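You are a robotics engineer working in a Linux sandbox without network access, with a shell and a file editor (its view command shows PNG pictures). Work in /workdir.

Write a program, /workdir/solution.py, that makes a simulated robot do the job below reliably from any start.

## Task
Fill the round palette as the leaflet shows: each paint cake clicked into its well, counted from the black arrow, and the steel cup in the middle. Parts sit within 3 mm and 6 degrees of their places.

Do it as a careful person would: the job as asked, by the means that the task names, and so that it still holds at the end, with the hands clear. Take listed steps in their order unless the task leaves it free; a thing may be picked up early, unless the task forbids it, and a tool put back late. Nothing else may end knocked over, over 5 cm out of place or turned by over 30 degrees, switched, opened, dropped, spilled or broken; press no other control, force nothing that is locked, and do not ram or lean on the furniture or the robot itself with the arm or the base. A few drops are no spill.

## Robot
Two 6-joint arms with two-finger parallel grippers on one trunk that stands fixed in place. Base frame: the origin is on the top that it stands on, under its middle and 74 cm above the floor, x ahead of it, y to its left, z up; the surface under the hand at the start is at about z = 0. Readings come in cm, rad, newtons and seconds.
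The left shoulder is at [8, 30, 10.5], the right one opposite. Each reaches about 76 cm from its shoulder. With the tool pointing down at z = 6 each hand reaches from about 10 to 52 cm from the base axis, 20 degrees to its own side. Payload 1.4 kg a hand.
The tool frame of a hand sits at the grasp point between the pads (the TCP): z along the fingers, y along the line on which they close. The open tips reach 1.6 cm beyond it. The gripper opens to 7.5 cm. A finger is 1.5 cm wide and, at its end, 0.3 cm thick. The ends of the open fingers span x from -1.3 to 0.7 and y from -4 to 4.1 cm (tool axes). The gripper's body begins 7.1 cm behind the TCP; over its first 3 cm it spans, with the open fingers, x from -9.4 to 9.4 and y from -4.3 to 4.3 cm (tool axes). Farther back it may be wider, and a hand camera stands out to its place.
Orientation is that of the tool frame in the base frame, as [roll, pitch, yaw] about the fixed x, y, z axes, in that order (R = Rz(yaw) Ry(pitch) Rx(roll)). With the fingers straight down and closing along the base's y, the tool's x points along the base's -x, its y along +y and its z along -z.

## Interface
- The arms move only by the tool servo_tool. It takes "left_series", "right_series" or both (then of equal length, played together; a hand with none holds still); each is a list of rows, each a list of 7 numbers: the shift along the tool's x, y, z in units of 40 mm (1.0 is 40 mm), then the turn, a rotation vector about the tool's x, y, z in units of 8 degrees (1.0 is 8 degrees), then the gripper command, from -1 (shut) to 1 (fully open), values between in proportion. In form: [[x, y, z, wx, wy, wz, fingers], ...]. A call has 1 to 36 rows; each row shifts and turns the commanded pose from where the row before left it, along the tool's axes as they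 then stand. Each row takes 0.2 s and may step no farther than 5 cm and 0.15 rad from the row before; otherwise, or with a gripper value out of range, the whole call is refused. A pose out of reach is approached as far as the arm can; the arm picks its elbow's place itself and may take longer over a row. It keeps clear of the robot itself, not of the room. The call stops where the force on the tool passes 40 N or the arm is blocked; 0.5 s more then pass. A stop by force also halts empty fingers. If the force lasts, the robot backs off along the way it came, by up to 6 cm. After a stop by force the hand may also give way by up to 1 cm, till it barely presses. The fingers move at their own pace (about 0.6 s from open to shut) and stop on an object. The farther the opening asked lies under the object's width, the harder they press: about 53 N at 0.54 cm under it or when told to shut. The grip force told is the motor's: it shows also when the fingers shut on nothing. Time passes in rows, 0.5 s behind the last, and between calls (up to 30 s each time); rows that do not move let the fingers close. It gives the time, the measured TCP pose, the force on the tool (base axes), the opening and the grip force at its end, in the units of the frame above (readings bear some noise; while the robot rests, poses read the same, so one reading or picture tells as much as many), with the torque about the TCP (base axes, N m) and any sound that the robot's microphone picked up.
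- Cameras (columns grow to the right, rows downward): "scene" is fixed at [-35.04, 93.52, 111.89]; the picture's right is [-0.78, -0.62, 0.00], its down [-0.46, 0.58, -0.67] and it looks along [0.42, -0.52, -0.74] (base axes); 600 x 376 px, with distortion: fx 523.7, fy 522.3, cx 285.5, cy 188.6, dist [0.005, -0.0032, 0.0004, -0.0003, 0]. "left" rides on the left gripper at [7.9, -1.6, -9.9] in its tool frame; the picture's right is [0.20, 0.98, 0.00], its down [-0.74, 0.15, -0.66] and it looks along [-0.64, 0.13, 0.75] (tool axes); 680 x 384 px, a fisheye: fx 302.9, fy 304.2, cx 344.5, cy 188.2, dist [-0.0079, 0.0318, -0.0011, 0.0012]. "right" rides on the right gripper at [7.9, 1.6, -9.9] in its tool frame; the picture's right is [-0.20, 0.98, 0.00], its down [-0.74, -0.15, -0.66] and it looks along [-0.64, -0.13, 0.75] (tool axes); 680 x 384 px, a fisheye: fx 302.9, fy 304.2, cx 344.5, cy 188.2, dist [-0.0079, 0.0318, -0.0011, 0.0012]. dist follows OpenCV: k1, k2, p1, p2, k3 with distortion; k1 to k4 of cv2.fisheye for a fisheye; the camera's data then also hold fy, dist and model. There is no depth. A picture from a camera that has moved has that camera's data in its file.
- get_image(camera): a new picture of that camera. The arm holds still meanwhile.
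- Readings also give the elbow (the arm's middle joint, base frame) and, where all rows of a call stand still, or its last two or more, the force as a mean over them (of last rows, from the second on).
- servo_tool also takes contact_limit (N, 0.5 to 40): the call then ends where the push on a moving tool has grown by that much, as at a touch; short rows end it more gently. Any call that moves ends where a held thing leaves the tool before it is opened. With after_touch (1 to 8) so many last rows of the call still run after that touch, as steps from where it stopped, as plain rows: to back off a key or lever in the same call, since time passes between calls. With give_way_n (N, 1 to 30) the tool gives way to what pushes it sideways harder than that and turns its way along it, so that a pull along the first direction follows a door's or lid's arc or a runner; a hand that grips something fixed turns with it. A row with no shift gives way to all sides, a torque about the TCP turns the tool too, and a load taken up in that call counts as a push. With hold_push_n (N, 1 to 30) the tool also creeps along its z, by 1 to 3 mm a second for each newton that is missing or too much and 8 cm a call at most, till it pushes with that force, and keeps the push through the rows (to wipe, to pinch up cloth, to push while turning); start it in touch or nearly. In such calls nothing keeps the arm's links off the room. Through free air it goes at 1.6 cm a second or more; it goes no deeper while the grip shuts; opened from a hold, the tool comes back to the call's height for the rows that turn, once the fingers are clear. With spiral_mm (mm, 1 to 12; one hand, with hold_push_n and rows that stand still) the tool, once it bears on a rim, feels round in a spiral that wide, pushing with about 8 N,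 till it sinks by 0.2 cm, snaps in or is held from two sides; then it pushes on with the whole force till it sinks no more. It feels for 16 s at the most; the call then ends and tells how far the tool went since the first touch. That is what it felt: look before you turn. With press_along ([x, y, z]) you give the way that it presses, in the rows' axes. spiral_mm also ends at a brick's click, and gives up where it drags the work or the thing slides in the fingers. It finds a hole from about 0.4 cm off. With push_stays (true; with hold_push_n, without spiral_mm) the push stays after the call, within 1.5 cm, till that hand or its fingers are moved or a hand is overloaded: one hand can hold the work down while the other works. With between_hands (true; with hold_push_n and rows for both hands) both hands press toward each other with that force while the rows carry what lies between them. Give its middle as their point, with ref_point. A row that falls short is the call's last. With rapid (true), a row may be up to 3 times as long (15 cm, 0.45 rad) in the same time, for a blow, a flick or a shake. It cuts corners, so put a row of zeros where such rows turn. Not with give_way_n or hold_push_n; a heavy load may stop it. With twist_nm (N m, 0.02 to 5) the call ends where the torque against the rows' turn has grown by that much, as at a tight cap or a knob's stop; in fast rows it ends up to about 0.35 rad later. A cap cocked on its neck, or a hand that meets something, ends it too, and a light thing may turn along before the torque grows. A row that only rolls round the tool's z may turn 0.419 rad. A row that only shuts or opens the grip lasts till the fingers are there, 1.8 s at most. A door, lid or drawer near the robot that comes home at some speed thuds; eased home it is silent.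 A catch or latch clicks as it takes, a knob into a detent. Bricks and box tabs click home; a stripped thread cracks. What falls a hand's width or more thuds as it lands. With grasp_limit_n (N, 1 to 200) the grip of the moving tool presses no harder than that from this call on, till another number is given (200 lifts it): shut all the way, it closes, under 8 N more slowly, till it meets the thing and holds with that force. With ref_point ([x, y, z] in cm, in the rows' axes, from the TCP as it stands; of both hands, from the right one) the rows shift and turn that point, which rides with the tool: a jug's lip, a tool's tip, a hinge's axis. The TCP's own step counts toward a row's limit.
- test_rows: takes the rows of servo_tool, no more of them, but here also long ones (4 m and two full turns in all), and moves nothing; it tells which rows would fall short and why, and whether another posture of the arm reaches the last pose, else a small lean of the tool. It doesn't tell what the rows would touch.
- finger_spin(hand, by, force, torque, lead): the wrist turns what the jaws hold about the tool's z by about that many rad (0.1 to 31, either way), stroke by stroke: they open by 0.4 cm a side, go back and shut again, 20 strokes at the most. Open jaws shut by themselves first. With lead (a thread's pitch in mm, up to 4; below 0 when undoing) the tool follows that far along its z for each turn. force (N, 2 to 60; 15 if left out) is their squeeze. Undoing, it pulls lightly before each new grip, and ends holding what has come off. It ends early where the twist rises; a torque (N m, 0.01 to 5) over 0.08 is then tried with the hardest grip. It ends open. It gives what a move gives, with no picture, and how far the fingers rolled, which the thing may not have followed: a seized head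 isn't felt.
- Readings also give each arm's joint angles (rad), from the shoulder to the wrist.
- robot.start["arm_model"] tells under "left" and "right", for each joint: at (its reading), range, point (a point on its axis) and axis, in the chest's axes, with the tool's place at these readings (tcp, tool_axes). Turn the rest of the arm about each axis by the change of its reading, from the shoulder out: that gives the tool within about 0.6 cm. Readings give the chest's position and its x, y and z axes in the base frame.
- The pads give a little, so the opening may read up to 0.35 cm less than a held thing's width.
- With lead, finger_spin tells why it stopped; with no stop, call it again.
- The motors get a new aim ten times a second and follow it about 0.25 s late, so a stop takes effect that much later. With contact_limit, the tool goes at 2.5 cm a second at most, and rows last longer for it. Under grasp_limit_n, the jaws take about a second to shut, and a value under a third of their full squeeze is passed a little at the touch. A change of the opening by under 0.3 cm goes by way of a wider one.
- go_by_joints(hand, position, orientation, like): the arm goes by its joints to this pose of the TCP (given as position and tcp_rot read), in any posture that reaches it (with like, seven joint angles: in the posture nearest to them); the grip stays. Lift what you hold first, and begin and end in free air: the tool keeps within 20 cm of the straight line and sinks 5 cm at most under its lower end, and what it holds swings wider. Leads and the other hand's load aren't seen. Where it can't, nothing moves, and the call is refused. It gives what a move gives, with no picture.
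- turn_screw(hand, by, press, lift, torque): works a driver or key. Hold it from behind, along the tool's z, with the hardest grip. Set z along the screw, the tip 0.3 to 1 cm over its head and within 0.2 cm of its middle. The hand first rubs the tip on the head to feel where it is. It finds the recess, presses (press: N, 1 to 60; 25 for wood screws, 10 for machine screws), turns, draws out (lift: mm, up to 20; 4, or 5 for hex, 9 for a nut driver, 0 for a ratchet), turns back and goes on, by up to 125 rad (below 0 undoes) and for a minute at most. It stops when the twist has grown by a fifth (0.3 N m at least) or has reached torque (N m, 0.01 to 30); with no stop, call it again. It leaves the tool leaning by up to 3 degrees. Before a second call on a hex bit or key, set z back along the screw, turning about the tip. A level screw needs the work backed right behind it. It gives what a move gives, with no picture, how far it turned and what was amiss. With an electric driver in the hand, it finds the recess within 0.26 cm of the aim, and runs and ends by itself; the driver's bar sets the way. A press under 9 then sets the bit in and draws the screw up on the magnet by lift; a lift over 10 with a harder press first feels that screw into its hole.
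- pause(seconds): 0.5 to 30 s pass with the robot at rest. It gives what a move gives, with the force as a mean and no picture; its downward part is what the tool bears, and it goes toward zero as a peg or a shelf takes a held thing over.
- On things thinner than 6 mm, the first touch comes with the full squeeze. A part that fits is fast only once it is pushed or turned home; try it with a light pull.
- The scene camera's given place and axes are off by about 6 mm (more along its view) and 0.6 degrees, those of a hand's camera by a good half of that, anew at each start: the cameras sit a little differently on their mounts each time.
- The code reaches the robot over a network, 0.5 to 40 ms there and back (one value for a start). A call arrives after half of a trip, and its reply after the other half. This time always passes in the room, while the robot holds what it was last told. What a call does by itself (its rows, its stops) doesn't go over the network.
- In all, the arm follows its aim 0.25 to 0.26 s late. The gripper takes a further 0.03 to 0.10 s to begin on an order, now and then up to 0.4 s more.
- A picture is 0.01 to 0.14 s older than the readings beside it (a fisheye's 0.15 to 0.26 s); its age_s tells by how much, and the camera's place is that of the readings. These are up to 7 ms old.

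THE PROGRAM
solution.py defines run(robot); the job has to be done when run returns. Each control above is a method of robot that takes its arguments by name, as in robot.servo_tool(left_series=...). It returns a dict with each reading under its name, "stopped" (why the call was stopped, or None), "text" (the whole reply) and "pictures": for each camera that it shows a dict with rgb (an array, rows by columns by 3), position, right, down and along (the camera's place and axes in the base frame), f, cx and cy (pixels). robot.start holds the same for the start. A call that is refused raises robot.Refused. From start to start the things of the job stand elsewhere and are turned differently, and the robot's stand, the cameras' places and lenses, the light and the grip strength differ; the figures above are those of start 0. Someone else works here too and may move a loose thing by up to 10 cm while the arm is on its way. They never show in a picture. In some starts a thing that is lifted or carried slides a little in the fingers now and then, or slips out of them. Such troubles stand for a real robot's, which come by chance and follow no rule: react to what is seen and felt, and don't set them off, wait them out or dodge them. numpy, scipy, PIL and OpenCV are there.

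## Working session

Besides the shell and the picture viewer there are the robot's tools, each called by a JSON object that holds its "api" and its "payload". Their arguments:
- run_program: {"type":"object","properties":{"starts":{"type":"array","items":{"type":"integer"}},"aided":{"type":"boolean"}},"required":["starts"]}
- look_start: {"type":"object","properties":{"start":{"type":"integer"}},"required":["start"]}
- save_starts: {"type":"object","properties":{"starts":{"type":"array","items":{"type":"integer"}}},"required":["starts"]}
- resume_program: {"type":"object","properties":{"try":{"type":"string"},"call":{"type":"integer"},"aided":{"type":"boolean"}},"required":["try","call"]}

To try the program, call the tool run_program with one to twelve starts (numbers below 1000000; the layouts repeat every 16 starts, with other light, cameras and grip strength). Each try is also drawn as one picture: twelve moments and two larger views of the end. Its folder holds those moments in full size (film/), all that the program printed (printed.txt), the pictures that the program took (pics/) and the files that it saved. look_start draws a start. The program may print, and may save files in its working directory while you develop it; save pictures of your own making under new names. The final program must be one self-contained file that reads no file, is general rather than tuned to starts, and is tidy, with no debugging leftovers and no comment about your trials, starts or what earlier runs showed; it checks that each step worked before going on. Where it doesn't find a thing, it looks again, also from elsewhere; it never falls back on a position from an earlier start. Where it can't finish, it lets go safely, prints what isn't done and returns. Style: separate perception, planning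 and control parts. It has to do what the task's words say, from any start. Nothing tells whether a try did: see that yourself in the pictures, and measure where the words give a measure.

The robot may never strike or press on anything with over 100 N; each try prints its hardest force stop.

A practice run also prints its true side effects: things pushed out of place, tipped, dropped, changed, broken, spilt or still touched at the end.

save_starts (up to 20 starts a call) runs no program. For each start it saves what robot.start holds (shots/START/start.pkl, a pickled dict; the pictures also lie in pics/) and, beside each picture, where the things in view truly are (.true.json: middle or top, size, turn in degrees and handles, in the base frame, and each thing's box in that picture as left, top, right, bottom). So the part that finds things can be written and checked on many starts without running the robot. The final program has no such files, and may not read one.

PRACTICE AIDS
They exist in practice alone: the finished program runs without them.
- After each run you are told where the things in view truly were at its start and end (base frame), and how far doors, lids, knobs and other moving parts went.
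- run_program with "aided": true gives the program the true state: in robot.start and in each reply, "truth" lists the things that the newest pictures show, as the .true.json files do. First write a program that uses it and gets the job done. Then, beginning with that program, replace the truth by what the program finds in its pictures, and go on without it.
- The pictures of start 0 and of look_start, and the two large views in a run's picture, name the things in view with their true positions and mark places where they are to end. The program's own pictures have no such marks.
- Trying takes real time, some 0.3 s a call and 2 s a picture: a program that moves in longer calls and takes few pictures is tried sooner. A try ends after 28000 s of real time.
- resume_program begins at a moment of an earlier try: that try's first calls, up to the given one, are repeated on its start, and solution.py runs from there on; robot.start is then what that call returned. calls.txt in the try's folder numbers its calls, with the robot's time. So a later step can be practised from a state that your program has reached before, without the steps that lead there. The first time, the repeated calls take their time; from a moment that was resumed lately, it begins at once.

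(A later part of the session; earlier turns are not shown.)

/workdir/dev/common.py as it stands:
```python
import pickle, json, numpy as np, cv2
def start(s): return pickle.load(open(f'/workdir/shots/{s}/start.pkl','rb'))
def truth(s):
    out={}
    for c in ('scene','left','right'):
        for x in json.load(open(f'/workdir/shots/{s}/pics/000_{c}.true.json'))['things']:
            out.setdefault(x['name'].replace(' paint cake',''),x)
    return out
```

```bash
cd /workdir; ls runs/003_start2 runs/003_start2/pics | head -40; cut -c1-330 runs/003_start2/printed.txt | grep -v '^left_\|^chest\|^right_' | head -80
```

```text
runs/003_start2:
calls.txt
film
film.png
log.pkl
pics
printed.txt
solution.py

runs/003_start2/pics:
000_left.json
000_left.png
000_right.json
000_right.png
000_scene.json
000_scene.png
005_right.json
005_right.png
037_right.json
037_right.png
040_right.json
040_right.png
042_right.json
042_right.png
044_right.json
044_right.png
046_right.json
046_right.png
049_right.json
049_right.png
051_right.json
051_right.png
054_right.json
054_right.png
056_right.json
056_right.png
058_right.json
058_right.png
060_right.json
060_right.png
zero t 0.8 cmd [ 39.86 -29.83  13.08] err [0. 0. 0.] [0. 0. 0.] F [1.1, 0.3, -0.6] None
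zero t 1.5 cmd [ 39.86 -29.83  13.08] err [0. 0. 0.] [0. 0. 0.] F [1.4, 0.2, 0.7] None
zero t 2.2 cmd [ 39.86 -29.83  13.08] err [0. 0. 0.] [0. 0. 0.] F [0.8, -0.8, 0.2] None
t: 2.2
right joints allow a turn about the tool's z of: [2.094, -2.094]
dict_keys(['stopped', 'text', 't', 'left_position', 'left_tcp_rot', 'left_ft_force', 'left_mean force', 'left_ft_torque', 'left_grip_width', 'left_finger_force', 'left_joint angles', 'left_elbow', 'right_position', 'right_tcp_rot', 'right_ft_force', 'right_mean force', 'right_ft_torque', 'right_grip_width', 'right_finger_force',
go t 4.8 cmd [31.2 -6.6 10. ] err [-0.06  0.07  0.05] [0.07 0.06 0.01] F [-3.1, -2.6, 0.9] None
taken dict_keys(['stopped', 'text', 'taken', 'truth', 'pictures'])
zero t 5.6 cmd [31.2 -6.6 10. ] err [-0.07  0.09  0.05] [0.15 0.14 0.01] F [-2.9, -2.5, -0.7] None
zero t 6.3 cmd [31.2 -6.6 10. ] err [-0.06  0.09  0.05] [0.15 0.14 0.01] F [-3.2, -1.9, -1.4] None
small01 t 7.0 cmd [31.35 -6.6  10.  ] err [-0.04  0.12  0.05] [ 0.15  0.14 -0.1 ] F [-5.6, -3.5, -1.3] None
small01 t 7.8 cmd [31.5 -6.6 10. ] err [-0.05  0.16 -0.03] [ 0.07  0.22 -0.1 ] F [-5.2, -2.3, -1.9] None
small01 t 8.5 cmd [31.65 -6.6  10.  ] err [-0.01  0.16  0.  ] [ 0.07  0.06 -0.1 ] F [-4.8, -3.9, -2.7] None
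small01 t 9.3 cmd [31.8 -6.6 10. ] err [-0.08  0.11  0.07] [ 0.07  0.06 -0.1 ] F [-4.9, -4.4, -2.9] None
small0-1 t 10.0 cmd [31.65 -6.6  10.  ] err [-0.04  0.12 -0.01] [-0.01  0.15  0.01] F [1.1, 1.0, 1.6] None
small0-1 t 10.8 cmd [31.5 -6.6 10. ] err [ 0.    0.09 -0.09] [-0.13  0.27  0.13] F [3.9, 3.7, 1.0] None
small0-1 t 11.5 cmd [31.35 -6.6  10.  ] err [ 0.03  0.04 -0.08] [-0.21  0.36  0.13] F [4.2, 3.5, 2.1] None
small0-1 t 12.2 cmd [31.2 -6.6 10. ] err [-0.02  0.03 -0.08] [-0.29  0.44  0.3 ] F [3.9, 3.2, 1.5] None
small11 t 13.0 cmd [31.2  -6.45 10.  ] err [-0.12 -0.05 -0.08] [-0.2   0.52  0.3 ] F [0.3, -1.0, -1.5] None
small11 t 13.7 cmd [31.2 -6.3 10. ] err [-0.04  0.03  0.04] [0.07 0.22 0.3 ] F [-4.6, -4.6, -1.1] None
small11 t 14.5 cmd [31.2  -6.15 10.  ] err [-0.04  0.03  0.05] [0.07 0.22 0.3 ] F [-4.7, -4.3, -2.5] None
small11 t 15.2 cmd [31.2 -6.  10. ] err [-0.01  0.04  0.03] [0.15 0.14 0.3 ] F [-3.4, -4.3, -0.3] None
small1-1 t 15.9 cmd [31.2  -6.15 10.  ] err [-0.06  0.1  -0.03] [-0.01  0.31  0.24] F [4.3, 3.6, 2.4] None
small1-1 t 16.7 cmd [31.2 -6.3 10. ] err [-0.14  0.07 -0.07] [-0.21  0.36  0.13] F [3.6, 4.2, 1.2] None
small1-1 t 17.4 cmd [31.2  -6.45 10.  ] err [-0.05  0.1  -0.06] [-0.21  0.36 -0.1 ] F [3.3, 3.9, 0.5] None
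small1-1 t 18.2 cmd [31.2 -6.6 10. ] err [-0.12  0.04 -0.03] [-0.28  0.44 -0.16] F [4.5, 4.6, 1.7] None
small21 t 18.9 cmd [31.2  -6.6  10.15] err [-0.09  0.09 -0.13] [-0.21  0.36 -0.1 ] F [0.3, -0.6, -2.4] None
small21 t 19.6 cmd [31.2 -6.6 10.3] err [-0.12  0.05 -0.17] [-0.13  0.27 -0.05] F [0.6, 1.2, -2.2] None
small21 t 20.4 cmd [31.2  -6.6  10.45] err [-0.05  0.11 -0.11] [-0.09  0.23 -0.05] F [1.9, 1.3, -0.1] None
small21 t 21.1 cmd [31.2 -6.6 10.6] err [-0.09  0.09 -0.18] [-0.13  0.27 -0.05] F [-0.8, -0.3, -1.9] None
small2-1 t 21.9 cmd [31.2  -6.6  10.45] err [-0.05  0.08 -0.05] [-0.13  0.27 -0.05] F [1.3, 1.1, 0.5] None
small2-1 t 22.6 cmd [31.2 -6.6 10.3] err [-0.15  0.   -0.05] [-0.28  0.44 -0.05] F [3.6, 3.5, 1.2] None
small2-1 t 23.4 cmd [31.2  -6.6  10.15] err [-0.16  0.01 -0.02] [-0.28  0.44 -0.05] F [2.9, 2.6, 2.2] None
small2-1 t 24.1 cmd [31.2 -6.6 10. ] err [-0.17  0.05  0.05] [-0.28  0.44 -0.05] F [2.5, 2.7, 1.5] None
go t 25.0 cmd [31.2 -6.6  6. ] err [-0.11  0.08  0.13] [-0.05  0.19 -0.05] F [0.7, 0.0, 1.9] None
go t 26.4 cmd [ 31.2 -14.6   6. ] err [-0.17  0.02 -0.03] [-0.2   0.15 -0.11] F [4.3, 3.2, 0.5] None
go t 28.0 cmd [23.2 -6.6  6. ] err [-0.13 -0.09 -0.05] [ 0.03  0.23 -0.02] F [-3.1, -4.8, -1.3] None
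go t 29.8 cmd [37.2 -6.6  6. ] err [-0.06 -0.1   0.03] [-0.58  0.07  0.41] F [-4.2, -3.3, -0.9] None
go t 31.4 cmd [31.2  1.4  6. ] err [0.02 0.07 0.11] [ 0.33 -0.23  0.01] F [-4.2, -6.0, -1.6] None
go t 33.2 cmd [31.2 -6.6  9. ] err [-0.09  0.08 -0.09] [0.12 0.32 0.01] F [-2.5, -2.3, -2.5] None
go t 36.6 cmd [31.2 -6.6  9. ] err [-0.19  0.02 -0.01] [-0.26  0.13  0.35] F [4.9, 4.0, 0.7] None
go t 38.6 cmd [31.2 -6.6 13. ] err [0.02 0.03 0.01] [ 0.02  0.02 -0.16] F [-5.1, -4.6, -2.8] None
go t 40.2 cmd [31.2 -6.6  9. ] err [-0.06 -0.04 -0.01] [-0.21  0.11 -0.03] F [3.9, 4.4, 1.5] None
go t 42.2 cmd [ 23.2 -14.6   9. ] err [-0.03  0.07 -0.01] [0.22 0.05 0.19] F [-3.4, -3.6, -1.2] None
go t 43.4 cmd [ 23.2 -14.6  13. ] err [ 0.01  0.   -0.03] [-0.41  0.32 -0.04] F [3.5, 4.1, 2.6] None
{'stopped': None, 'text': "right hand would fall short: row 6, 7, 8, 9 (row 6: the arm would meet the robot's body; short by 0.6 cm and 0.017 rad; no clear posture reaches the last pose from here)", 'right hand would fall short': "row 6, 7, 8, 9 (row 6: the arm would meet the robot's body; short by 0.6 cm and 0.017 rad; no clear
right hand would fall short: row 10, 11, 12, 13, 14 (row 10: joint 4 at its end (1 is at the shoulder); short by 1.0 cm and 0.017 rad; no clear posture reaches the last pose from here; it does with the tool turned by [0.367, -0.367, 0.0] rad about the base axes)
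every row is in reach
joints t 45.4 cmd [ 20. -50.  12.] err [-0.02 -0.06  0.01] [-0.55  0.05  0.08] F [0.4, 0.0, 0.3] None
t: 45.4
zero t 46.1 cmd [ 20. -50.  12.] err [-0.04 -0.05  0.  ] [-0.37  0.19  0.08] F [-2.4, 3.1, -1.7] None
```

```bash
cd /workdir; cat >> dev/common.py <<'E'
def load(run): return pickle.load(open(f'/workdir/runs/{run}/log.pkl','rb'))
def sheet(ims,path,cols=3,scale=1.0):
    ims=[cv2.resize(np.ascontiguousarray(i),None,fx=scale,fy=scale,interpolation=cv2.INTER_AREA if scale<1 else cv2.INTER_CUBIC) for i in ims]
    H=max(i.shape[0] for i in ims);W=max(i.shape[1] for i in ims)
    n=-(-len(ims)//cols); out=np.zeros((n*H,cols*W,3),np.uint8)
    for k,i in enumerate(ims):
        if i.ndim==2: i=np.dstack([i]*3)
        out[k//cols*H:k//cols*H+i.shape[0],k%cols*W:k%cols*W+i.shape[1]]=i
    cv2.imwrite(path,out[:,:,::-1])
E
python3 - <<'E'
import sys; sys.path.insert(0,'dev')
from common import *
L=load('003_start2')
ims=[o['pictures']['right']['rgb'][::-1,::-1] for n,k,o in L if n=='get_image' and 'right' in o['pictures']]
sheet(ims,'out/a.png',3,0.85)
print([ (n,list(o.get('pictures',{}))) for n,k,o in L[:4]])
print(L[1][2].keys())
p=[o['pictures']['right'] for n,k,o in L if n=='get_image' and 'right' in o['pictures']][0]
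print({k:v for k,v in p.items() if k!='rgb'})
E
```

```text
[('start', ['scene', 'right', 'left']), ('servo_tool', []), ('note', []), ('servo_tool', [])]
dict_keys(['stopped', 'text', 't', 'left_position', 'left_tcp_rot', 'left_ft_force', 'left_mean force', 'left_ft_torque', 'left_grip_width', 'left_finger_force', 'left_joint angles', 'left_elbow', 'right_position', 'right_tcp_rot', 'right_ft_force', 'right_mean force', 'right_ft_torque', 'right_grip_width', 'right_finger_force', 'right_joint angles', 'right_elbow', "right joints allow a turn about the tool's z of", 'chest position', 'chest axes', 'truth', 'pictures'])
{'position': array([ 24.36, -10.82,  20.04]), 'right': array([-0.5153,  0.857 ,  0.0041]), 'down': array([0.6476, 0.3863, 0.6568]), 'along': array([ 0.5613,  0.3411, -0.754 ]), 'f': 302.9, 'cx': 344.5, 'cy': 188.2, 'fy': 304.2, 'dist': array([-0.0079,  0.0318, -0.0011,  0.0012]), 'model': 'fisheye', 'age_s': 0.176}
```

View /workdir/out/a.png

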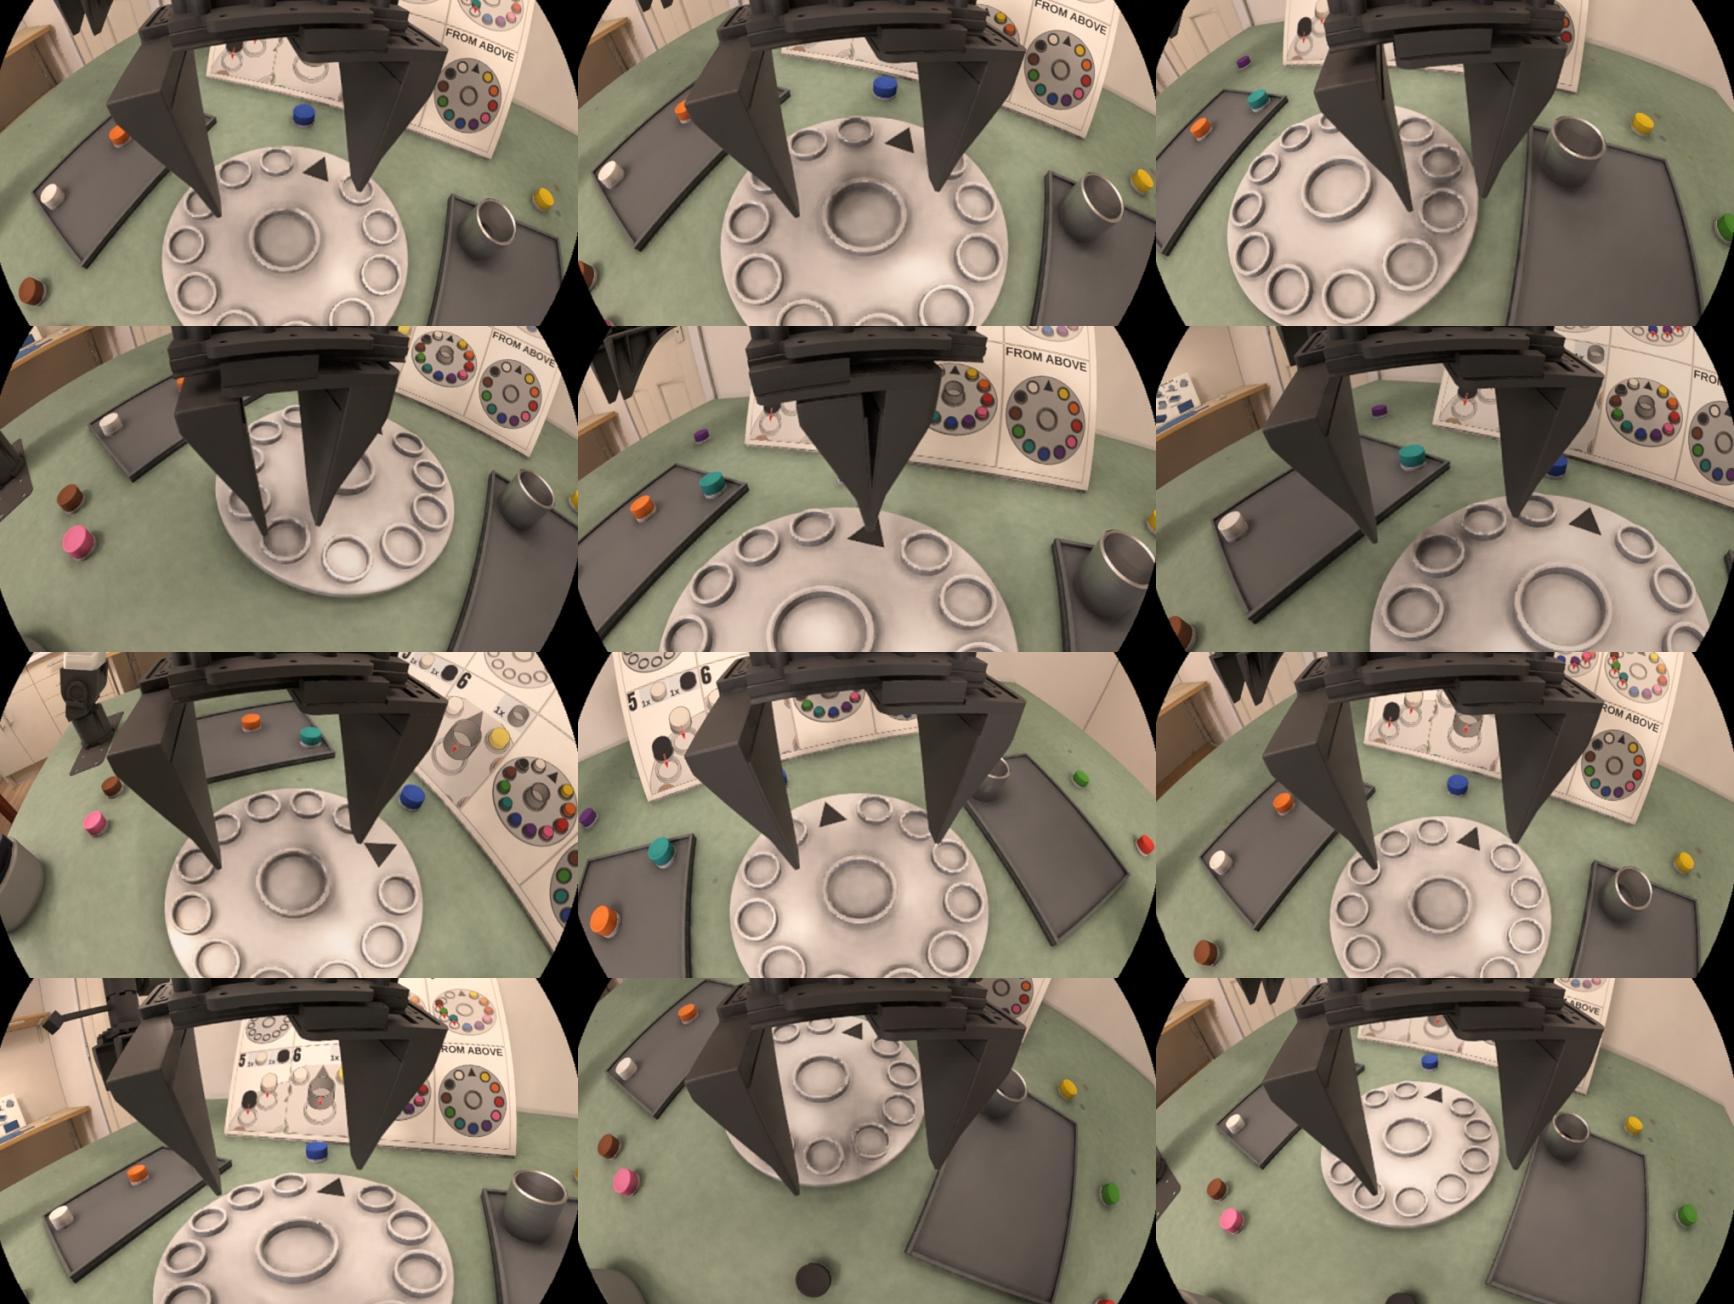

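```bash
cd /workdir; cat >> dev/common.py <<'E'
from scipy.spatial.transform import Rotation as Rot
class Cam:
    def __init__(s,p):
        s.rgb=p['rgb']; s.p=np.array(p['position'],float)
        u,_,vt=np.linalg.svd(np.column_stack([p['right'],p['down'],p['along']])); s.R=u@vt
        s.f=np.array([p['f'],p.get('fy',p['f'])]); s.c=np.array([p['cx'],p['cy']]); s.d=np.array(p.get('dist',np.zeros(5))); s.fish=p.get('model')=='fisheye'
    def proj(s,X): return s.pix((np.asarray(X,float)-s.p)@s.R)
    def pix(s,q):
        if s.fish:
            r=np.hypot(q[...,0],q[...,1])+1e-12; t=np.arctan2(r,q[...,2]); t2=t*t; k=s.d
            return q[...,:2]*(t*(1+t2*(k[0]+t2*(k[1]+t2*(k[2]+t2*k[3]))))/r)[...,None]*s.f+s.c
        x=q[...,0]/q[...,2]; y=q[...,1]/q[...,2]; r2=x*x+y*y; k1,k2,p1,p2,k3=s.d
        g=1+r2*(k1+r2*(k2+r2*k3))
        return np.stack([x*g+2*p1*x*y+p2*(r2+2*x*x),y*g+p1*(r2+2*y*y)+2*p2*x*y],-1)*s.f+s.c
    def ray(s,uv):
        K=np.array([[s.f[0],0,s.c[0]],[0,s.f[1],s.c[1]],[0,0,1]]); uv=np.asarray(uv,float).reshape(-1,1,2)
        n=(cv2.fisheye.undistortPoints(uv,K,s.d) if s.fish else cv2.undistortPoints(uv,K,s.d)).reshape(-1,2)
        v=np.c_[n,np.ones(len(n))]; return (v/np.linalg.norm(v,axis=1)[:,None])@s.R.T
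    def top(s,c,z,half,res):
        a=np.arange(half,-half,-res); X,Y=np.meshgrid(c[0]+a,c[1]+a,indexing='ij')
        uv=s.proj(np.dstack([X,Y,X*0+z])).astype(np.float32)
        return cv2.remap(np.ascontiguousarray(s.rgb),uv[...,0],uv[...,1],cv2.INTER_CUBIC)
def pics(L,h): return [o['pictures'][h] for n,k,o in L if n=='get_image' and h in o['pictures']]
E
python3 - <<'E'
import sys; sys.path.insert(0,'dev')
from common import *
L=load('003_start2')
P=pics(L,'right')
a=P[4]['rgb'][::-1,::-1][200:384,100:680]
b=P[3]['rgb'][::-1,::-1][150:334,20:600]
sheet([a,b],'out/a.png',1,3)
ims=[]
for i in (0,8,11):
    c=Cam(P[i]); im=c.top((31.2,-6.6),2.0,13,0.05); cv2.drawMarker(im,(260,260),(255,0,0)); ims.append(im)
sheet(ims,'out/b.png',3)
E
```

```text
(no output)
```

View /workdir/out/a.png

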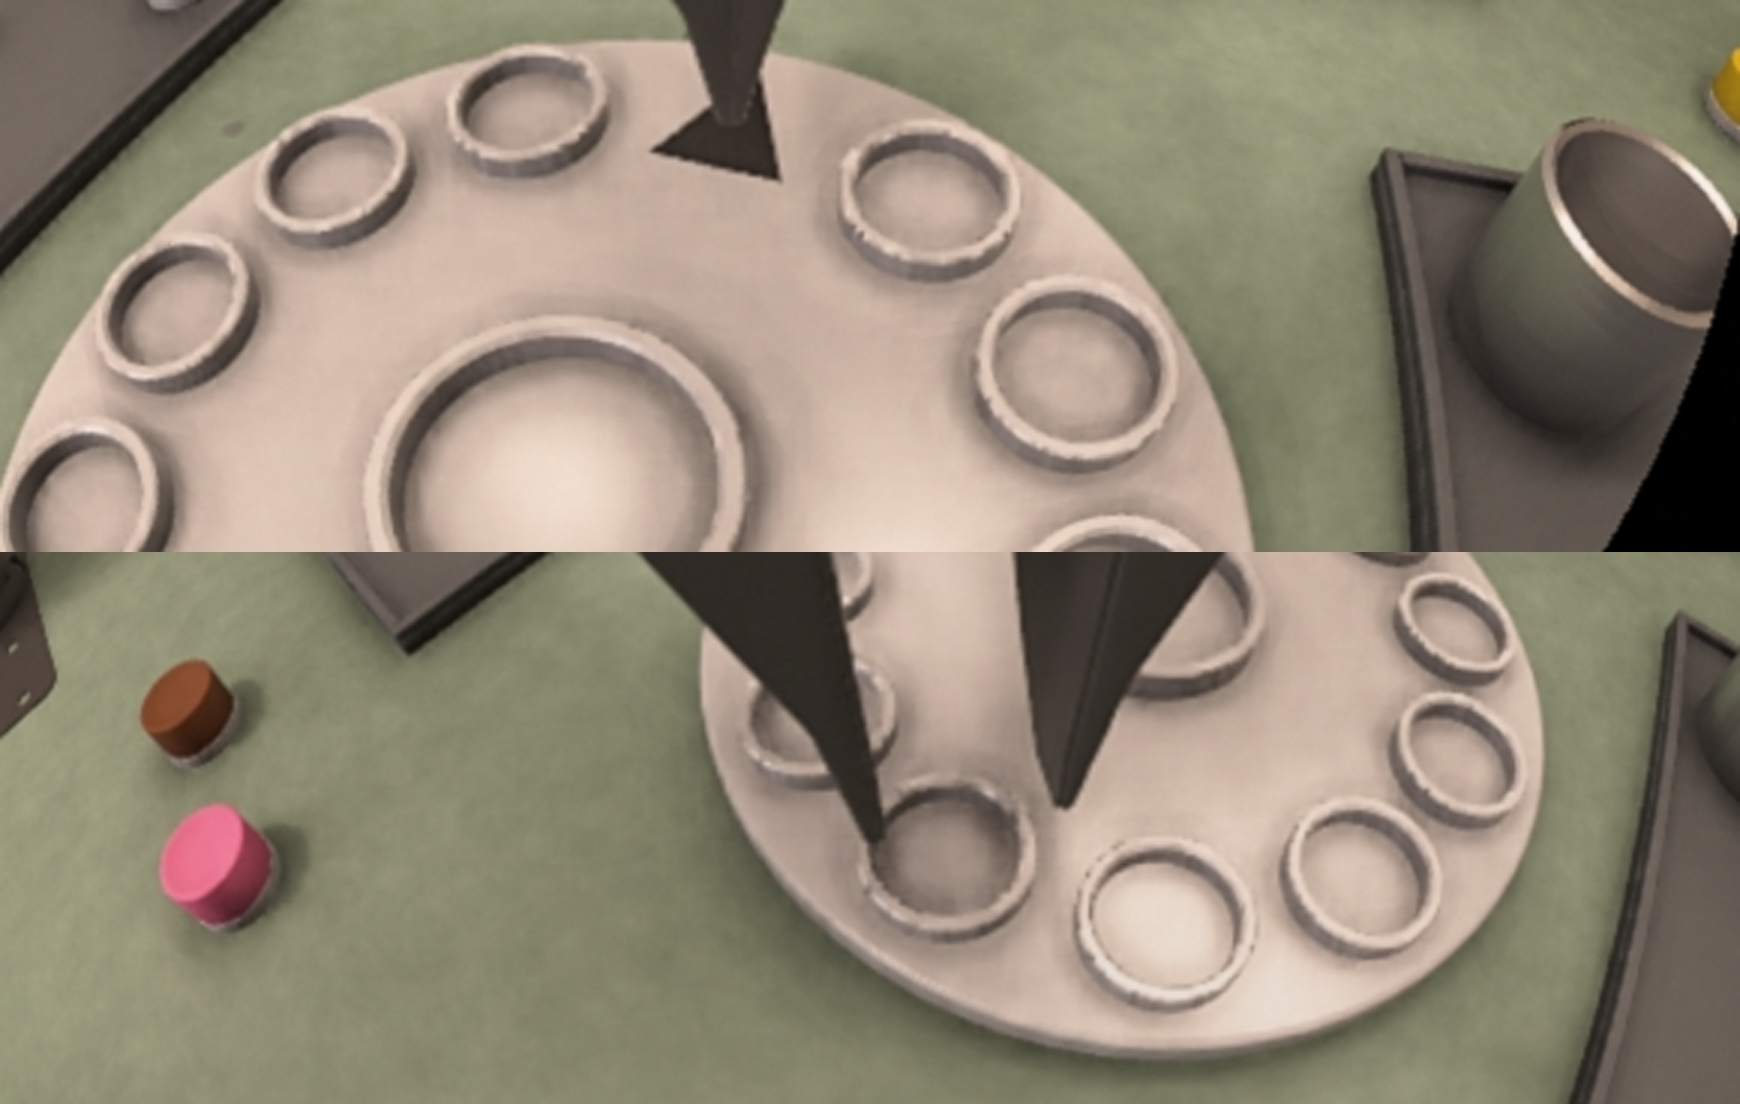

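View /workdir/out/b.png

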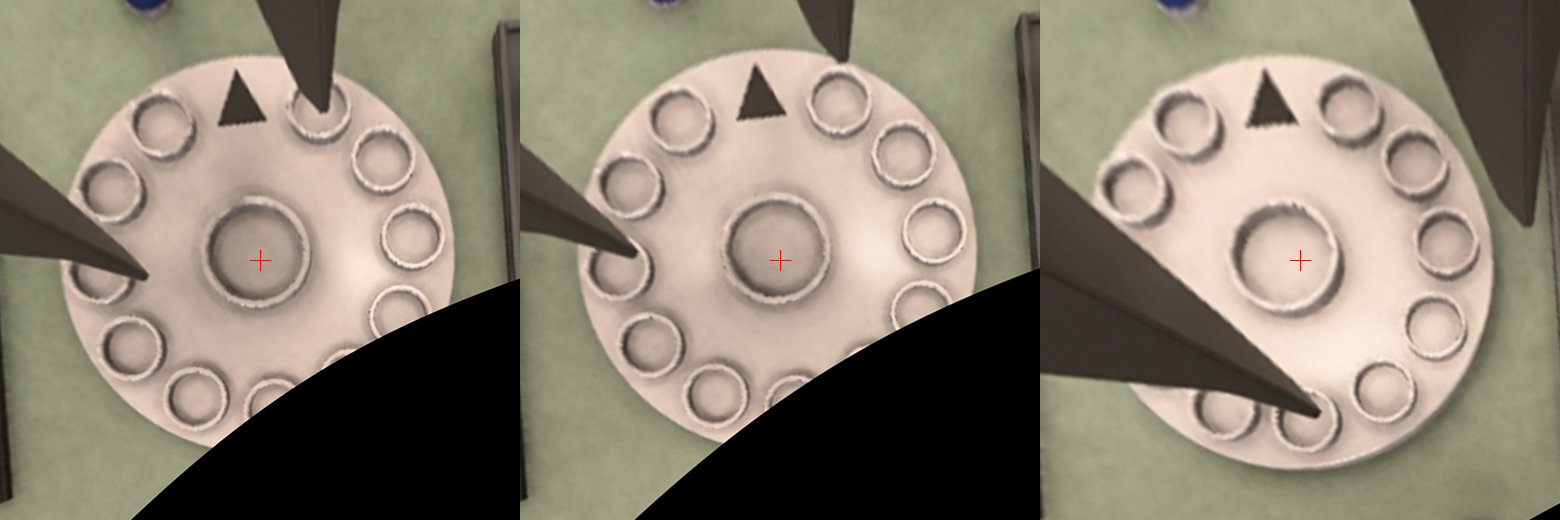

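```bash
cd /workdir; cat > dev/geo.py <<'E'
import sys; sys.path.insert(0,'dev')
from common import *
from scipy.optimize import least_squares
from scipy.ndimage import map_coordinates, gaussian_filter
G0=dict(Rw=8.2,ri=1.35,ro=1.65,ci=2.38,co=2.78,zp=1.5,zc=2.0,a0=6.7,a1=9.7,aw=1.25,Rp=10.3)
def unit(a): return np.stack([np.cos(a),np.sin(a),0*a],-1)
def model(G):
    P=[];T=[];S=[];K=[]
    def circ(c,r,z,n,s,k):
        a=np.arange(n)*2*np.pi/n; P.append(c+unit(a)*r+[0,0,z]); T.append(unit(a)); S.append(np.full(n,s)); K.append(np.full(n,k))
    circ(np.zeros(3),G['Rp'],G['zp'],120,-1,0)
    circ(np.zeros(3),G['ci'],G['zc'],40,1,2);circ(np.zeros(3),G['co'],G['zc'],40,-1,2)
    for i in range(1,12):
        c=unit(np.array(-i*np.pi/6))*G['Rw']; circ(c,G['ri'],2,24,1,2); circ(c,G['ro'],2,24,-1,2)
    V=np.array([[G['a0'],-G['aw'],G['zp']],[G['a1'],0,G['zp']],[G['a0'],G['aw'],G['zp']]])
    for i in range(3):
        d=V[(i+1)%3]-V[i]; t=np.linspace(.15,.85,10)[:,None]; P.append(V[i]+t*d); n=np.array([d[1],-d[0],0]); T.append(np.tile(n/np.linalg.norm(n),(10,1))); S.append(np.ones(10)); K.append(np.ones(10))
    return np.vstack(P),np.vstack(T),np.concatenate(S),np.concatenate(K)
def world(x,P,c,yaw): return P@Rot.from_euler('z',yaw).as_matrix().T@Rot.from_rotvec(x[3:6]).as_matrix().T+c+x[:3]
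def measure(cam,x,G,c,yaw,rng,kinds):
    P,N,S,K=model(G); T=np.cross([0,0,1],N)
    uv=cam.proj(world(x,P,c,yaw)); t=cam.proj(world(x,P+.01*T,c,yaw))-uv; o=cam.proj(world(x,P+.01*N,c,yaw))-uv
    n=np.c_[t[:,1],-t[:,0]]; n/=np.linalg.norm(n,axis=1)[:,None]; n*=(np.sign((n*o).sum(1))*S)[:,None]
    im=cam.rgb.astype(float); g=gaussian_filter(im.mean(2),.6)
    s=np.arange(-rng-.5,rng+.51,.5); q=uv[:,None]+s[None,:,None]*n[:,None]
    pr=map_coordinates(g,[q[...,1],q[...,0]],order=1,cval=np.nan); d=pr[:,2:]-pr[:,:-2]
    ok=np.isfinite(d).all(1)&np.isin(K,kinds); d=np.nan_to_num(d)
    j=np.clip(d.argmax(1),1,d.shape[1]-2); i=np.arange(len(j)); a,b,e=d[i,j-1],d[i,j],d[i,j+1]
    off=s[j+1]+.5*np.clip(.5*(a-e)/(a-2*b+e-1e-9),-1,1)
    W=world(x,P,c,yaw); face=((cam.p-W)*(world(x,P+N,c,yaw)-W)).sum(1)/np.linalg.norm(cam.p-W,axis=1)
    ok&=(b>4)&((K==1)|(np.nan_to_num(pr).min(1)>75))&((K!=0)|(face<0))
    return ok,uv+off[:,None]*n,n,face*-S
def fit(cam,G,c,yaw):
    x=np.zeros(6);P=model(G)[0]
    for rng,kinds in ((20,(0,1)),(10,(0,1)),(5,(0,1)),(3,(0,1,2)),(2,(0,1,2)),(2,(0,1,2))):
        ok,m,n,f=measure(cam,x,G,c,yaw,rng,kinds)
        r=least_squares(lambda x:np.r_[((cam.proj(world(x,P[ok],c,yaw))-m[ok])*n[ok]).sum(1),x[:3]*.2,x[3:]*3],x,loss='cauchy',f_scale=rng/5); x=r.x
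    return x,ok,m,n,np.median(abs(r.fun)),f
if __name__=='__main__':
    L=load('003_start2'); cams=[Cam(p) for p in pics(L,'right')]; c=np.array([31.2,-6.6,0]); yaw=np.radians(2)
    G=dict(G0); keys=[k for k in G if k!='Rp']
    for it in range(3):
        F=[fit(cam,G,c,yaw) for cam in cams]
        def res(v):
            P=model({**G,**dict(zip(keys,v))})[0]; X=v[len(keys):].reshape(-1,6)
            return np.concatenate([((cam.proj(world(x,P[f[1]],c,yaw))-f[2][f[1]])*f[3][f[1]]).sum(1) for cam,x,f in zip(cams,X,F)])
        r=least_squares(res,np.r_[[G[k] for k in keys],np.concatenate([f[0] for f in F])],loss='cauchy',f_scale=.4,x_scale='jac')
        G.update(zip(keys,r.x)); print({k:round(float(v),3) for k,v in G.items()})
    ims=[]
    for cam,f in zip(cams,F):
        print(f[0][:3].round(2),np.degrees(f[0][3:]).round(2),f[1].sum(),round(f[4],3))
        im=cv2.resize(cam.rgb,None,fx=2,fy=2,interpolation=cv2.INTER_CUBIC)
        for u,o in zip(cam.proj(world(f[0],model(G)[0],c,yaw)),f[1]): cv2.circle(im,tuple(np.round(u*2+.5).astype(int)),1,(255,0,0) if o else (0,0,255),-1)
        ims.append(im[:500][::-1,::-1])
    sheet(ims[1:2]+ims[4:5],'out/a.png',1)
E
python3 dev/geo.py
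```

```text
{'Rw': 8.062, 'ri': 1.373, 'ro': 1.636, 'ci': 2.413, 'co': 2.748, 'zp': 1.422, 'zc': 2.156, 'a0': 6.899, 'a1': 9.74, 'aw': 1.321, 'Rp': 10.3}
{'Rw': 8.041, 'ri': 1.373, 'ro': 1.634, 'ci': 2.406, 'co': 2.744, 'zp': 1.392, 'zc': 2.16, 'a0': 6.918, 'a1': 9.726, 'aw': 1.309, 'Rp': 10.3}
{'Rw': 8.043, 'ri': 1.373, 'ro': 1.635, 'ci': 2.407, 'co': 2.745, 'zp': 1.395, 'zc': 2.158, 'a0': 6.915, 'a1': 9.725, 'aw': 1.313, 'Rp': 10.3}
[ 0.51  0.3  -0.26] [ 0.69 -1.64  4.66] 542 0.233
[ 0.51  0.16 -0.4 ] [ 0.81 -1.82  4.39] 511 0.241
[-0.23 -0.03 -0.26] [ 0.35 -1.75 -4.26] 329 0.58
[ 0.42  1.09 -0.01] [ 1.11 -1.02 -4.37] 255 0.578
[ 0.76 -0.19 -0.41] [ 0.01 -2.53  3.88] 392 0.265
[ 1.19  0.55 -0.06] [ 0.71 -2.72  4.07] 398 0.303
[ 0.87  0.54 -0.11] [ 1.07 -1.77  4.45] 496 0.261
[ 0.14  0.07 -0.26] [ 0.48 -1.61  4.08] 554 0.248
[ 0.66  0.26 -0.12] [ 0.74 -1.67  4.84] 581 0.222
[ 1.03  0.18 -0.07] [-0.13 -3.54  3.19] 518 0.312
[-2.45  1.18 13.84] [-31.58  78.2  -17.98] 35 0.54
[0.14 0.78 0.17] [ 0.95 -1.86  4.35] 515 0.247
```

View /workdir/out/a.png

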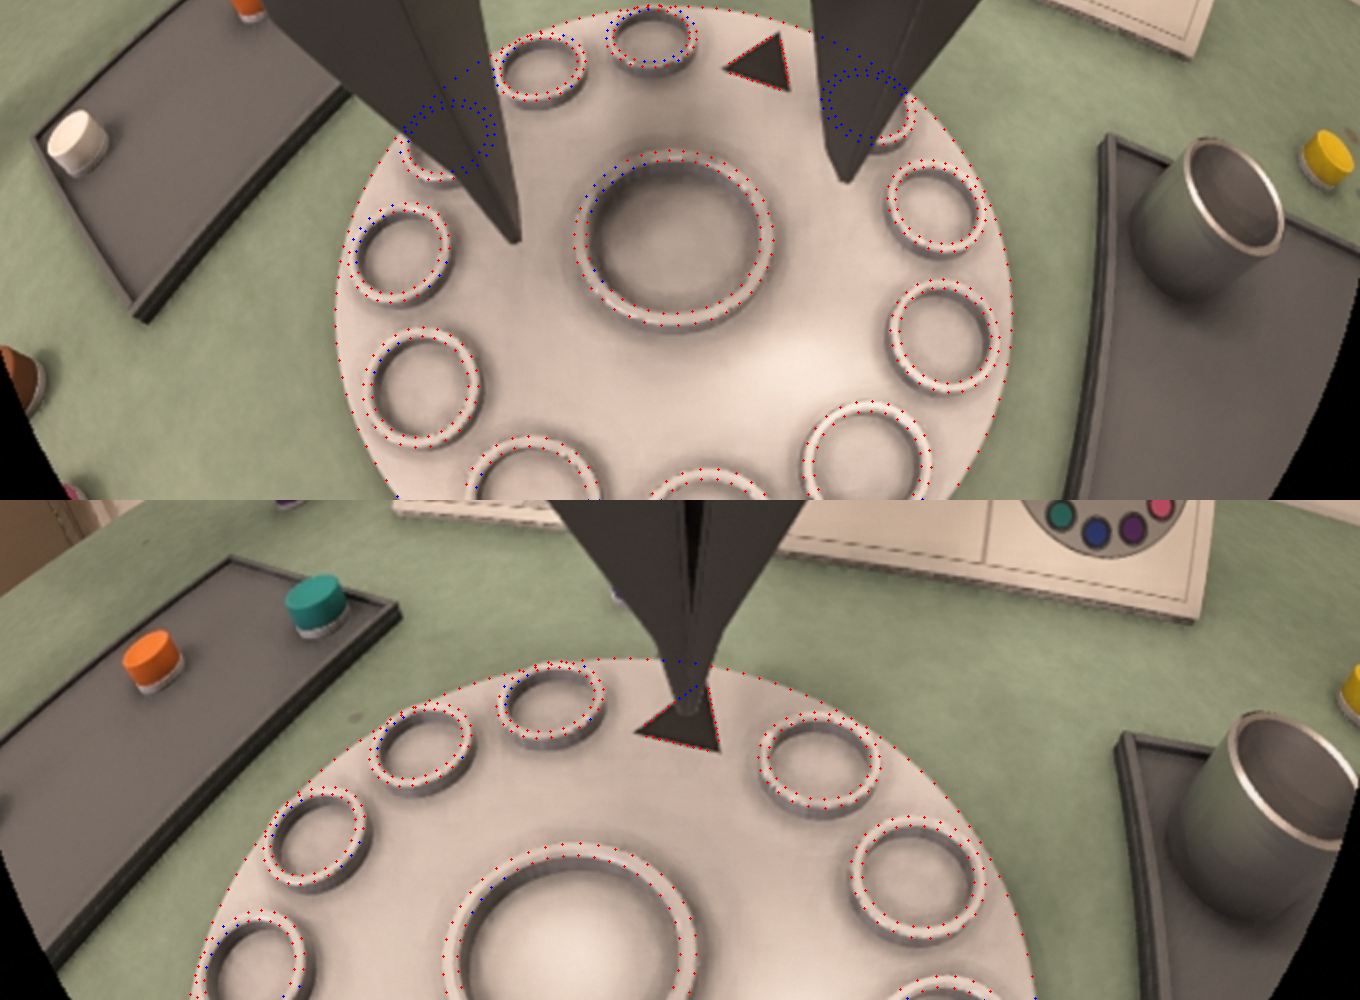

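```bash
cd /workdir; python3 - <<'E'
import sys; sys.path.insert(0,'dev')
from common import *
L=load('003_start2')
P=pics(L,'right')
def grid(im,x0,x1,y0,y1,k):
    im=(255*(im/255.)**.6).astype(np.uint8)
    im=cv2.resize(im[y0:y1,x0:x1],None,fx=k,fy=k,interpolation=cv2.INTER_CUBIC)
    return im
sheet([grid(P[i]['rgb'],140,570,110,384,2) for i in (1,2,3,4)],'out/a.png',2)
w=[o['right_grip_width'] for n,k,o in L if n=='servo_tool'];print(w[-13:])
E
```

```text
[7.49, 7.49, 3.7, 2.61, 0.02, 7.49, 7.49, 7.49, 7.49, 7.49, 7.49, 7.49, 7.49]
```

View /workdir/out/a.png

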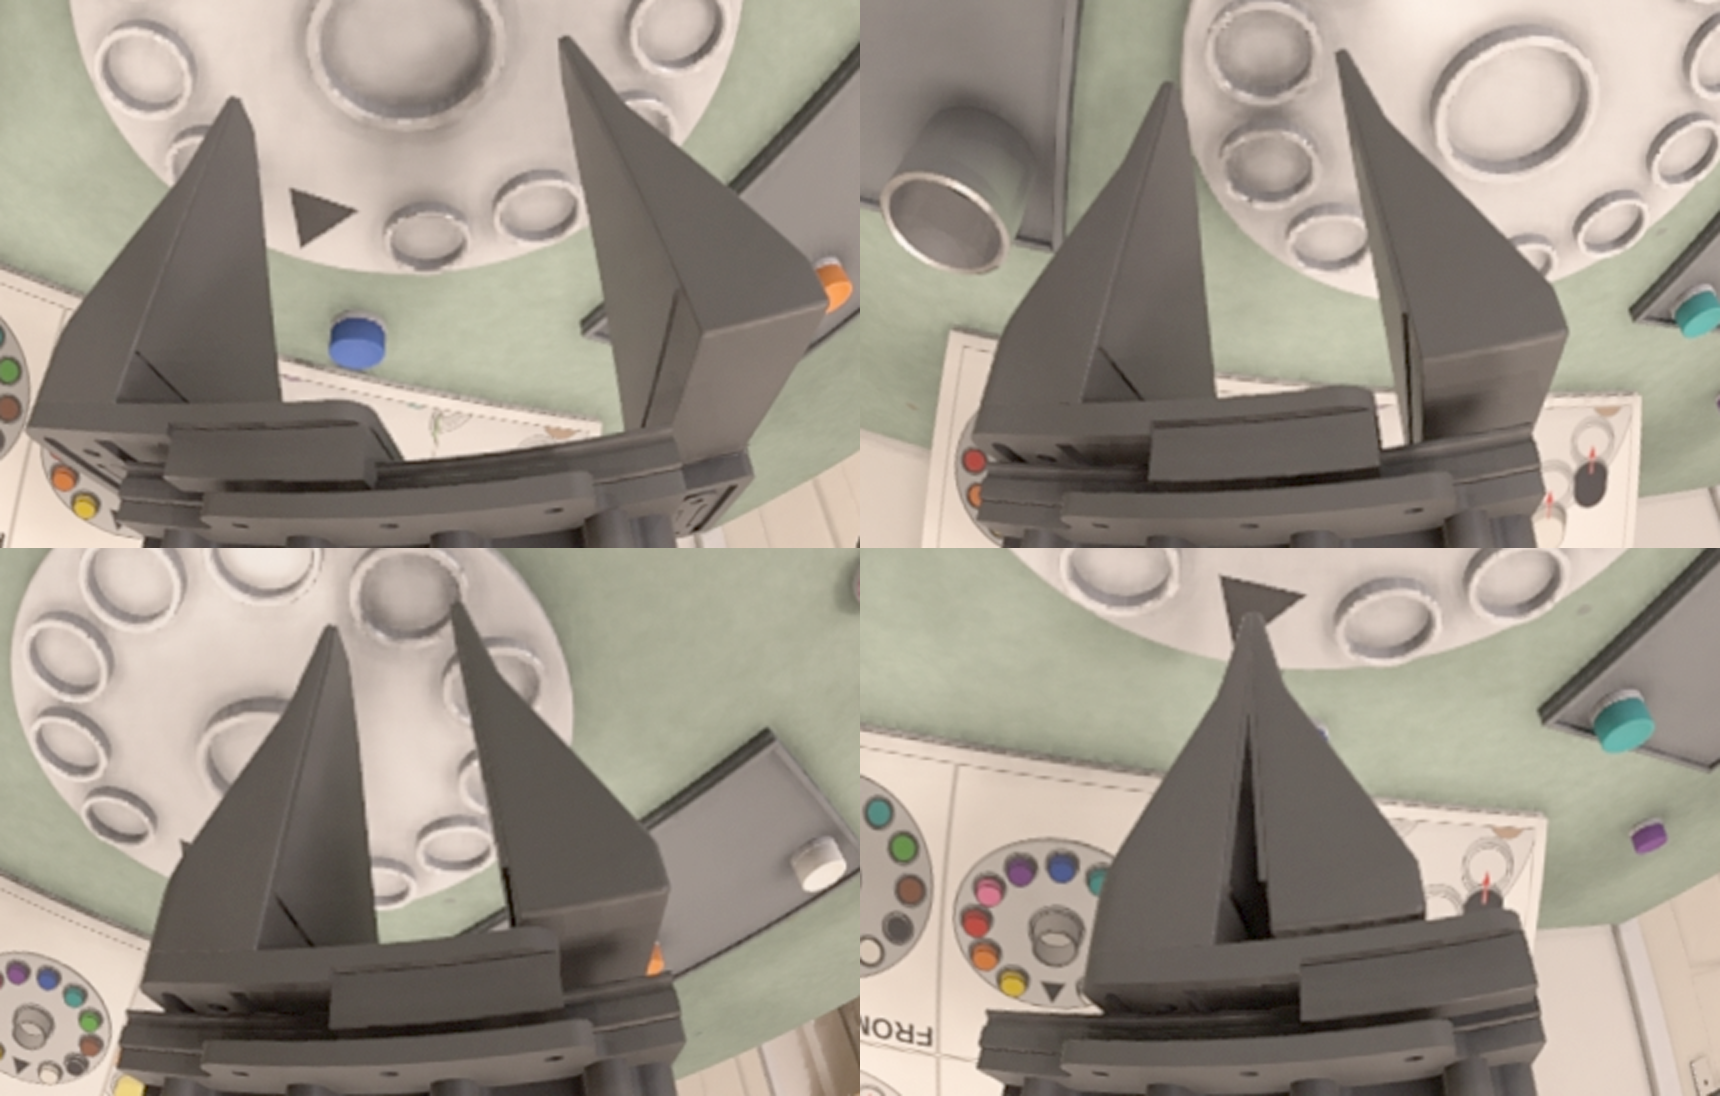

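```bash
cd /workdir; python3 - <<'E'
import sys; sys.path.insert(0,'dev')
from common import *
from scipy.optimize import least_squares
np.set_printoptions(precision=3,suppress=True)
for s in (0,1,2,17,18):
  d=start(s)
  for h in ('left','right'):
    c=Cam(d['pictures'][h]); p=np.array(d[h+'_position']); R=Rot.from_euler('xyz',d[h+'_tcp_rot']).as_matrix()
    c.p=R.T@(c.p-p); c.R=R.T@c.R; print(s,h,c.p,c.R.T.ravel(),c.f,c.c)
W=[7.49,3.7,2.61,.02]
V={'-tip':[(238,97),(1171,83),(334,626),(1252,614)],'-inbase':[(119,402),(1085,402),(258,949),(1215,944)],'-outsh':[(64,338),(1008,328),(176,876),(1108,870)],'-outbase':[(29,425),(972,433),(141,985),(1086,984)],'-farbend':[(253,130),(1185,115),(346,660)],'-farbot':[(281,400),(1215,398),(378,943)],
'+tip':[(561,37),(1339,50),(455,603),(1252,614)],'+insh':[(702,332),(1422,360),(520,917),(1272,937)],'+out1':[(816,272),(1555,290),(658,846),(1418,862)],'+out2':[(828,308),(1566,330),(669,888),(1425,912)],'+bend':[(620,105),(1385,122),(498,675),(1283,682)],'+farbot':[(626,432),(1408,440)]}
for k,v in V.items():
    uv=np.array([(140+(x%860-.5)/2,110+(y%548-.5)/2) for x,y in v]); sg=1 if k[0]=='+' else -1
    off=np.array([[0,sg*w/2,0] for w in W[:len(v)]])
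    r=least_squares(lambda X:(c.proj(X+off)-uv).ravel(),np.zeros(3)); print(k,r.x,abs(r.fun).max().round(1))
# arm model in zero form
for h in ('left','right'):
    m=d['arm_model'][h]; P=np.array(m['point']); A=np.array(m['axis']); Rt=np.array(m['tool_axes']).T; t=np.array(m['tcp'])
    print(h,'in tool',(P[4:]-t)@Rt,A[4:]@Rt, np.linalg.norm(np.diff(P,axis=0),axis=1), t+d['chest position']-d[h+'_position'])
E
```

```text
0 left [ 7.956 -1.577 -9.887] [ 0.203  0.979 -0.    -0.738  0.153 -0.658 -0.644  0.133  0.753] [302.9 304.2] [344.5 188.2]
0 right [ 8.023  1.644 -9.972] [-0.203  0.979 -0.    -0.738 -0.153 -0.657 -0.643 -0.133  0.754] [302.9 304.2] [344.5 188.2]
1 left [ 7.977 -1.677 -9.926] [ 0.204  0.979 -0.    -0.739  0.154 -0.656 -0.642  0.134  0.755] [302.9 304.2] [344.5 188.2]
1 right [ 7.925  1.517 -9.964] [-0.202  0.979  0.001 -0.739 -0.152 -0.656 -0.643 -0.134  0.754] [302.9 304.2] [344.5 188.2]
2 left [ 7.906 -1.727 -9.884] [ 0.201  0.98  -0.002 -0.739  0.15  -0.657 -0.643  0.133  0.754] [302.9 304.2] [344.5 188.2]
2 right [ 7.78   1.547 -9.981] [-0.204  0.979 -0.001 -0.738 -0.154 -0.657 -0.643 -0.134  0.754] [302.9 304.2] [344.5 188.2]
17 left [ 7.938 -1.707 -9.879] [ 0.202  0.979  0.    -0.739  0.153 -0.656 -0.642  0.133  0.755] [302.9 304.2] [344.5 188.2]
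17 right [ 7.785  1.598 -9.954] [-0.203  0.979 -0.    -0.739 -0.153 -0.656 -0.643 -0.133  0.755] [302.9 304.2] [344.5 188.2]
18 left [ 7.856 -1.537 -9.883] [ 0.204  0.979  0.001 -0.739  0.154 -0.656 -0.642  0.133  0.755] [302.9 304.2] [344.5 188.2]
18 right [ 8.019  1.759 -9.971] [-0.201  0.98   0.001 -0.739 -0.151 -0.656 -0.642 -0.132  0.755] [302.9 304.2] [344.5 188.2]
-tip [ 0.991 -0.103  1.396] 0.8
-inbase [ 1.133 -0.396 -6.415] 1.6
-outsh [ 1.036 -2.168 -5.042] 2.7
-outbase [ 1.077 -2.213 -6.928] 1.7
-farbend [-0.146 -0.163  1.602] 0.6
-farbot [-4.549 -0.279 -3.491] 0.5
+tip [ 1.109 -0.019  1.292] 1.2
+insh [ 1.251  0.419 -6.323] 3.9
+out1 [ 1.284  2.359 -5.654] 3.3
+out2 [ 1.138  2.363 -6.234] 2.2
+bend [ 0.976  0.612 -1.18 ] 1.7
+farbot [-6.121  0.391 -4.5  ] 1.1
left in tool [[ -4.394  -0.053 -24.022]
 [ -8.352  -0.036 -16.625]
 [ -4.397   0.003 -13.092]] [[-0.009  1.    -0.006]
 [-1.    -0.009 -0.   ]
 [-0.     0.    -1.   ]] [ 4.553  0.    26.408 25.214  8.39   5.303] [ 0.01 -0.02  0.01]
right in tool [[ -4.403   0.036 -24.031]
 [ -8.358  -0.025 -16.632]
 [ -4.401  -0.003 -13.1  ]] [[-0.004  1.     0.005]
 [ 1.     0.004 -0.   ]
 [ 0.     0.     1.   ]] [ 4.553  0.    26.402 25.222  8.39   5.303] [ 0.01 -0.01  0.  ]
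```

```bash
cd /workdir; python3 - <<'E'
import sys; sys.path.insert(0,'dev')
from common import *
ims=[]
for h in ('left','right'):
    im=np.zeros((768,1360,3),np.uint8)
    rng=np.random.default_rng(0)
    for s in range(20):
        g=cv2.resize(start(s)['pictures'][h]['rgb'],None,fx=2,fy=2,interpolation=cv2.INTER_CUBIC)[...,1]
        m=(cv2.GaussianBlur(g,(0,0),1.5)<100).astype(np.uint8); m=cv2.morphologyEx(m,cv2.MORPH_OPEN,np.ones((5,5)))
        n,l=cv2.connectedComponents(m); m=(l==l[740,680]).astype(np.uint8)
        cs,_=cv2.findContours(m,cv2.RETR_EXTERNAL,cv2.CHAIN_APPROX_NONE); cv2.drawContours(im,cs,-1,[int(v) for v in rng.integers(80,255,3)],1)
    ims.append(im[180:,260:1160])
sheet(ims,'out/a.png',2)
E
```

```text
(no output)
```

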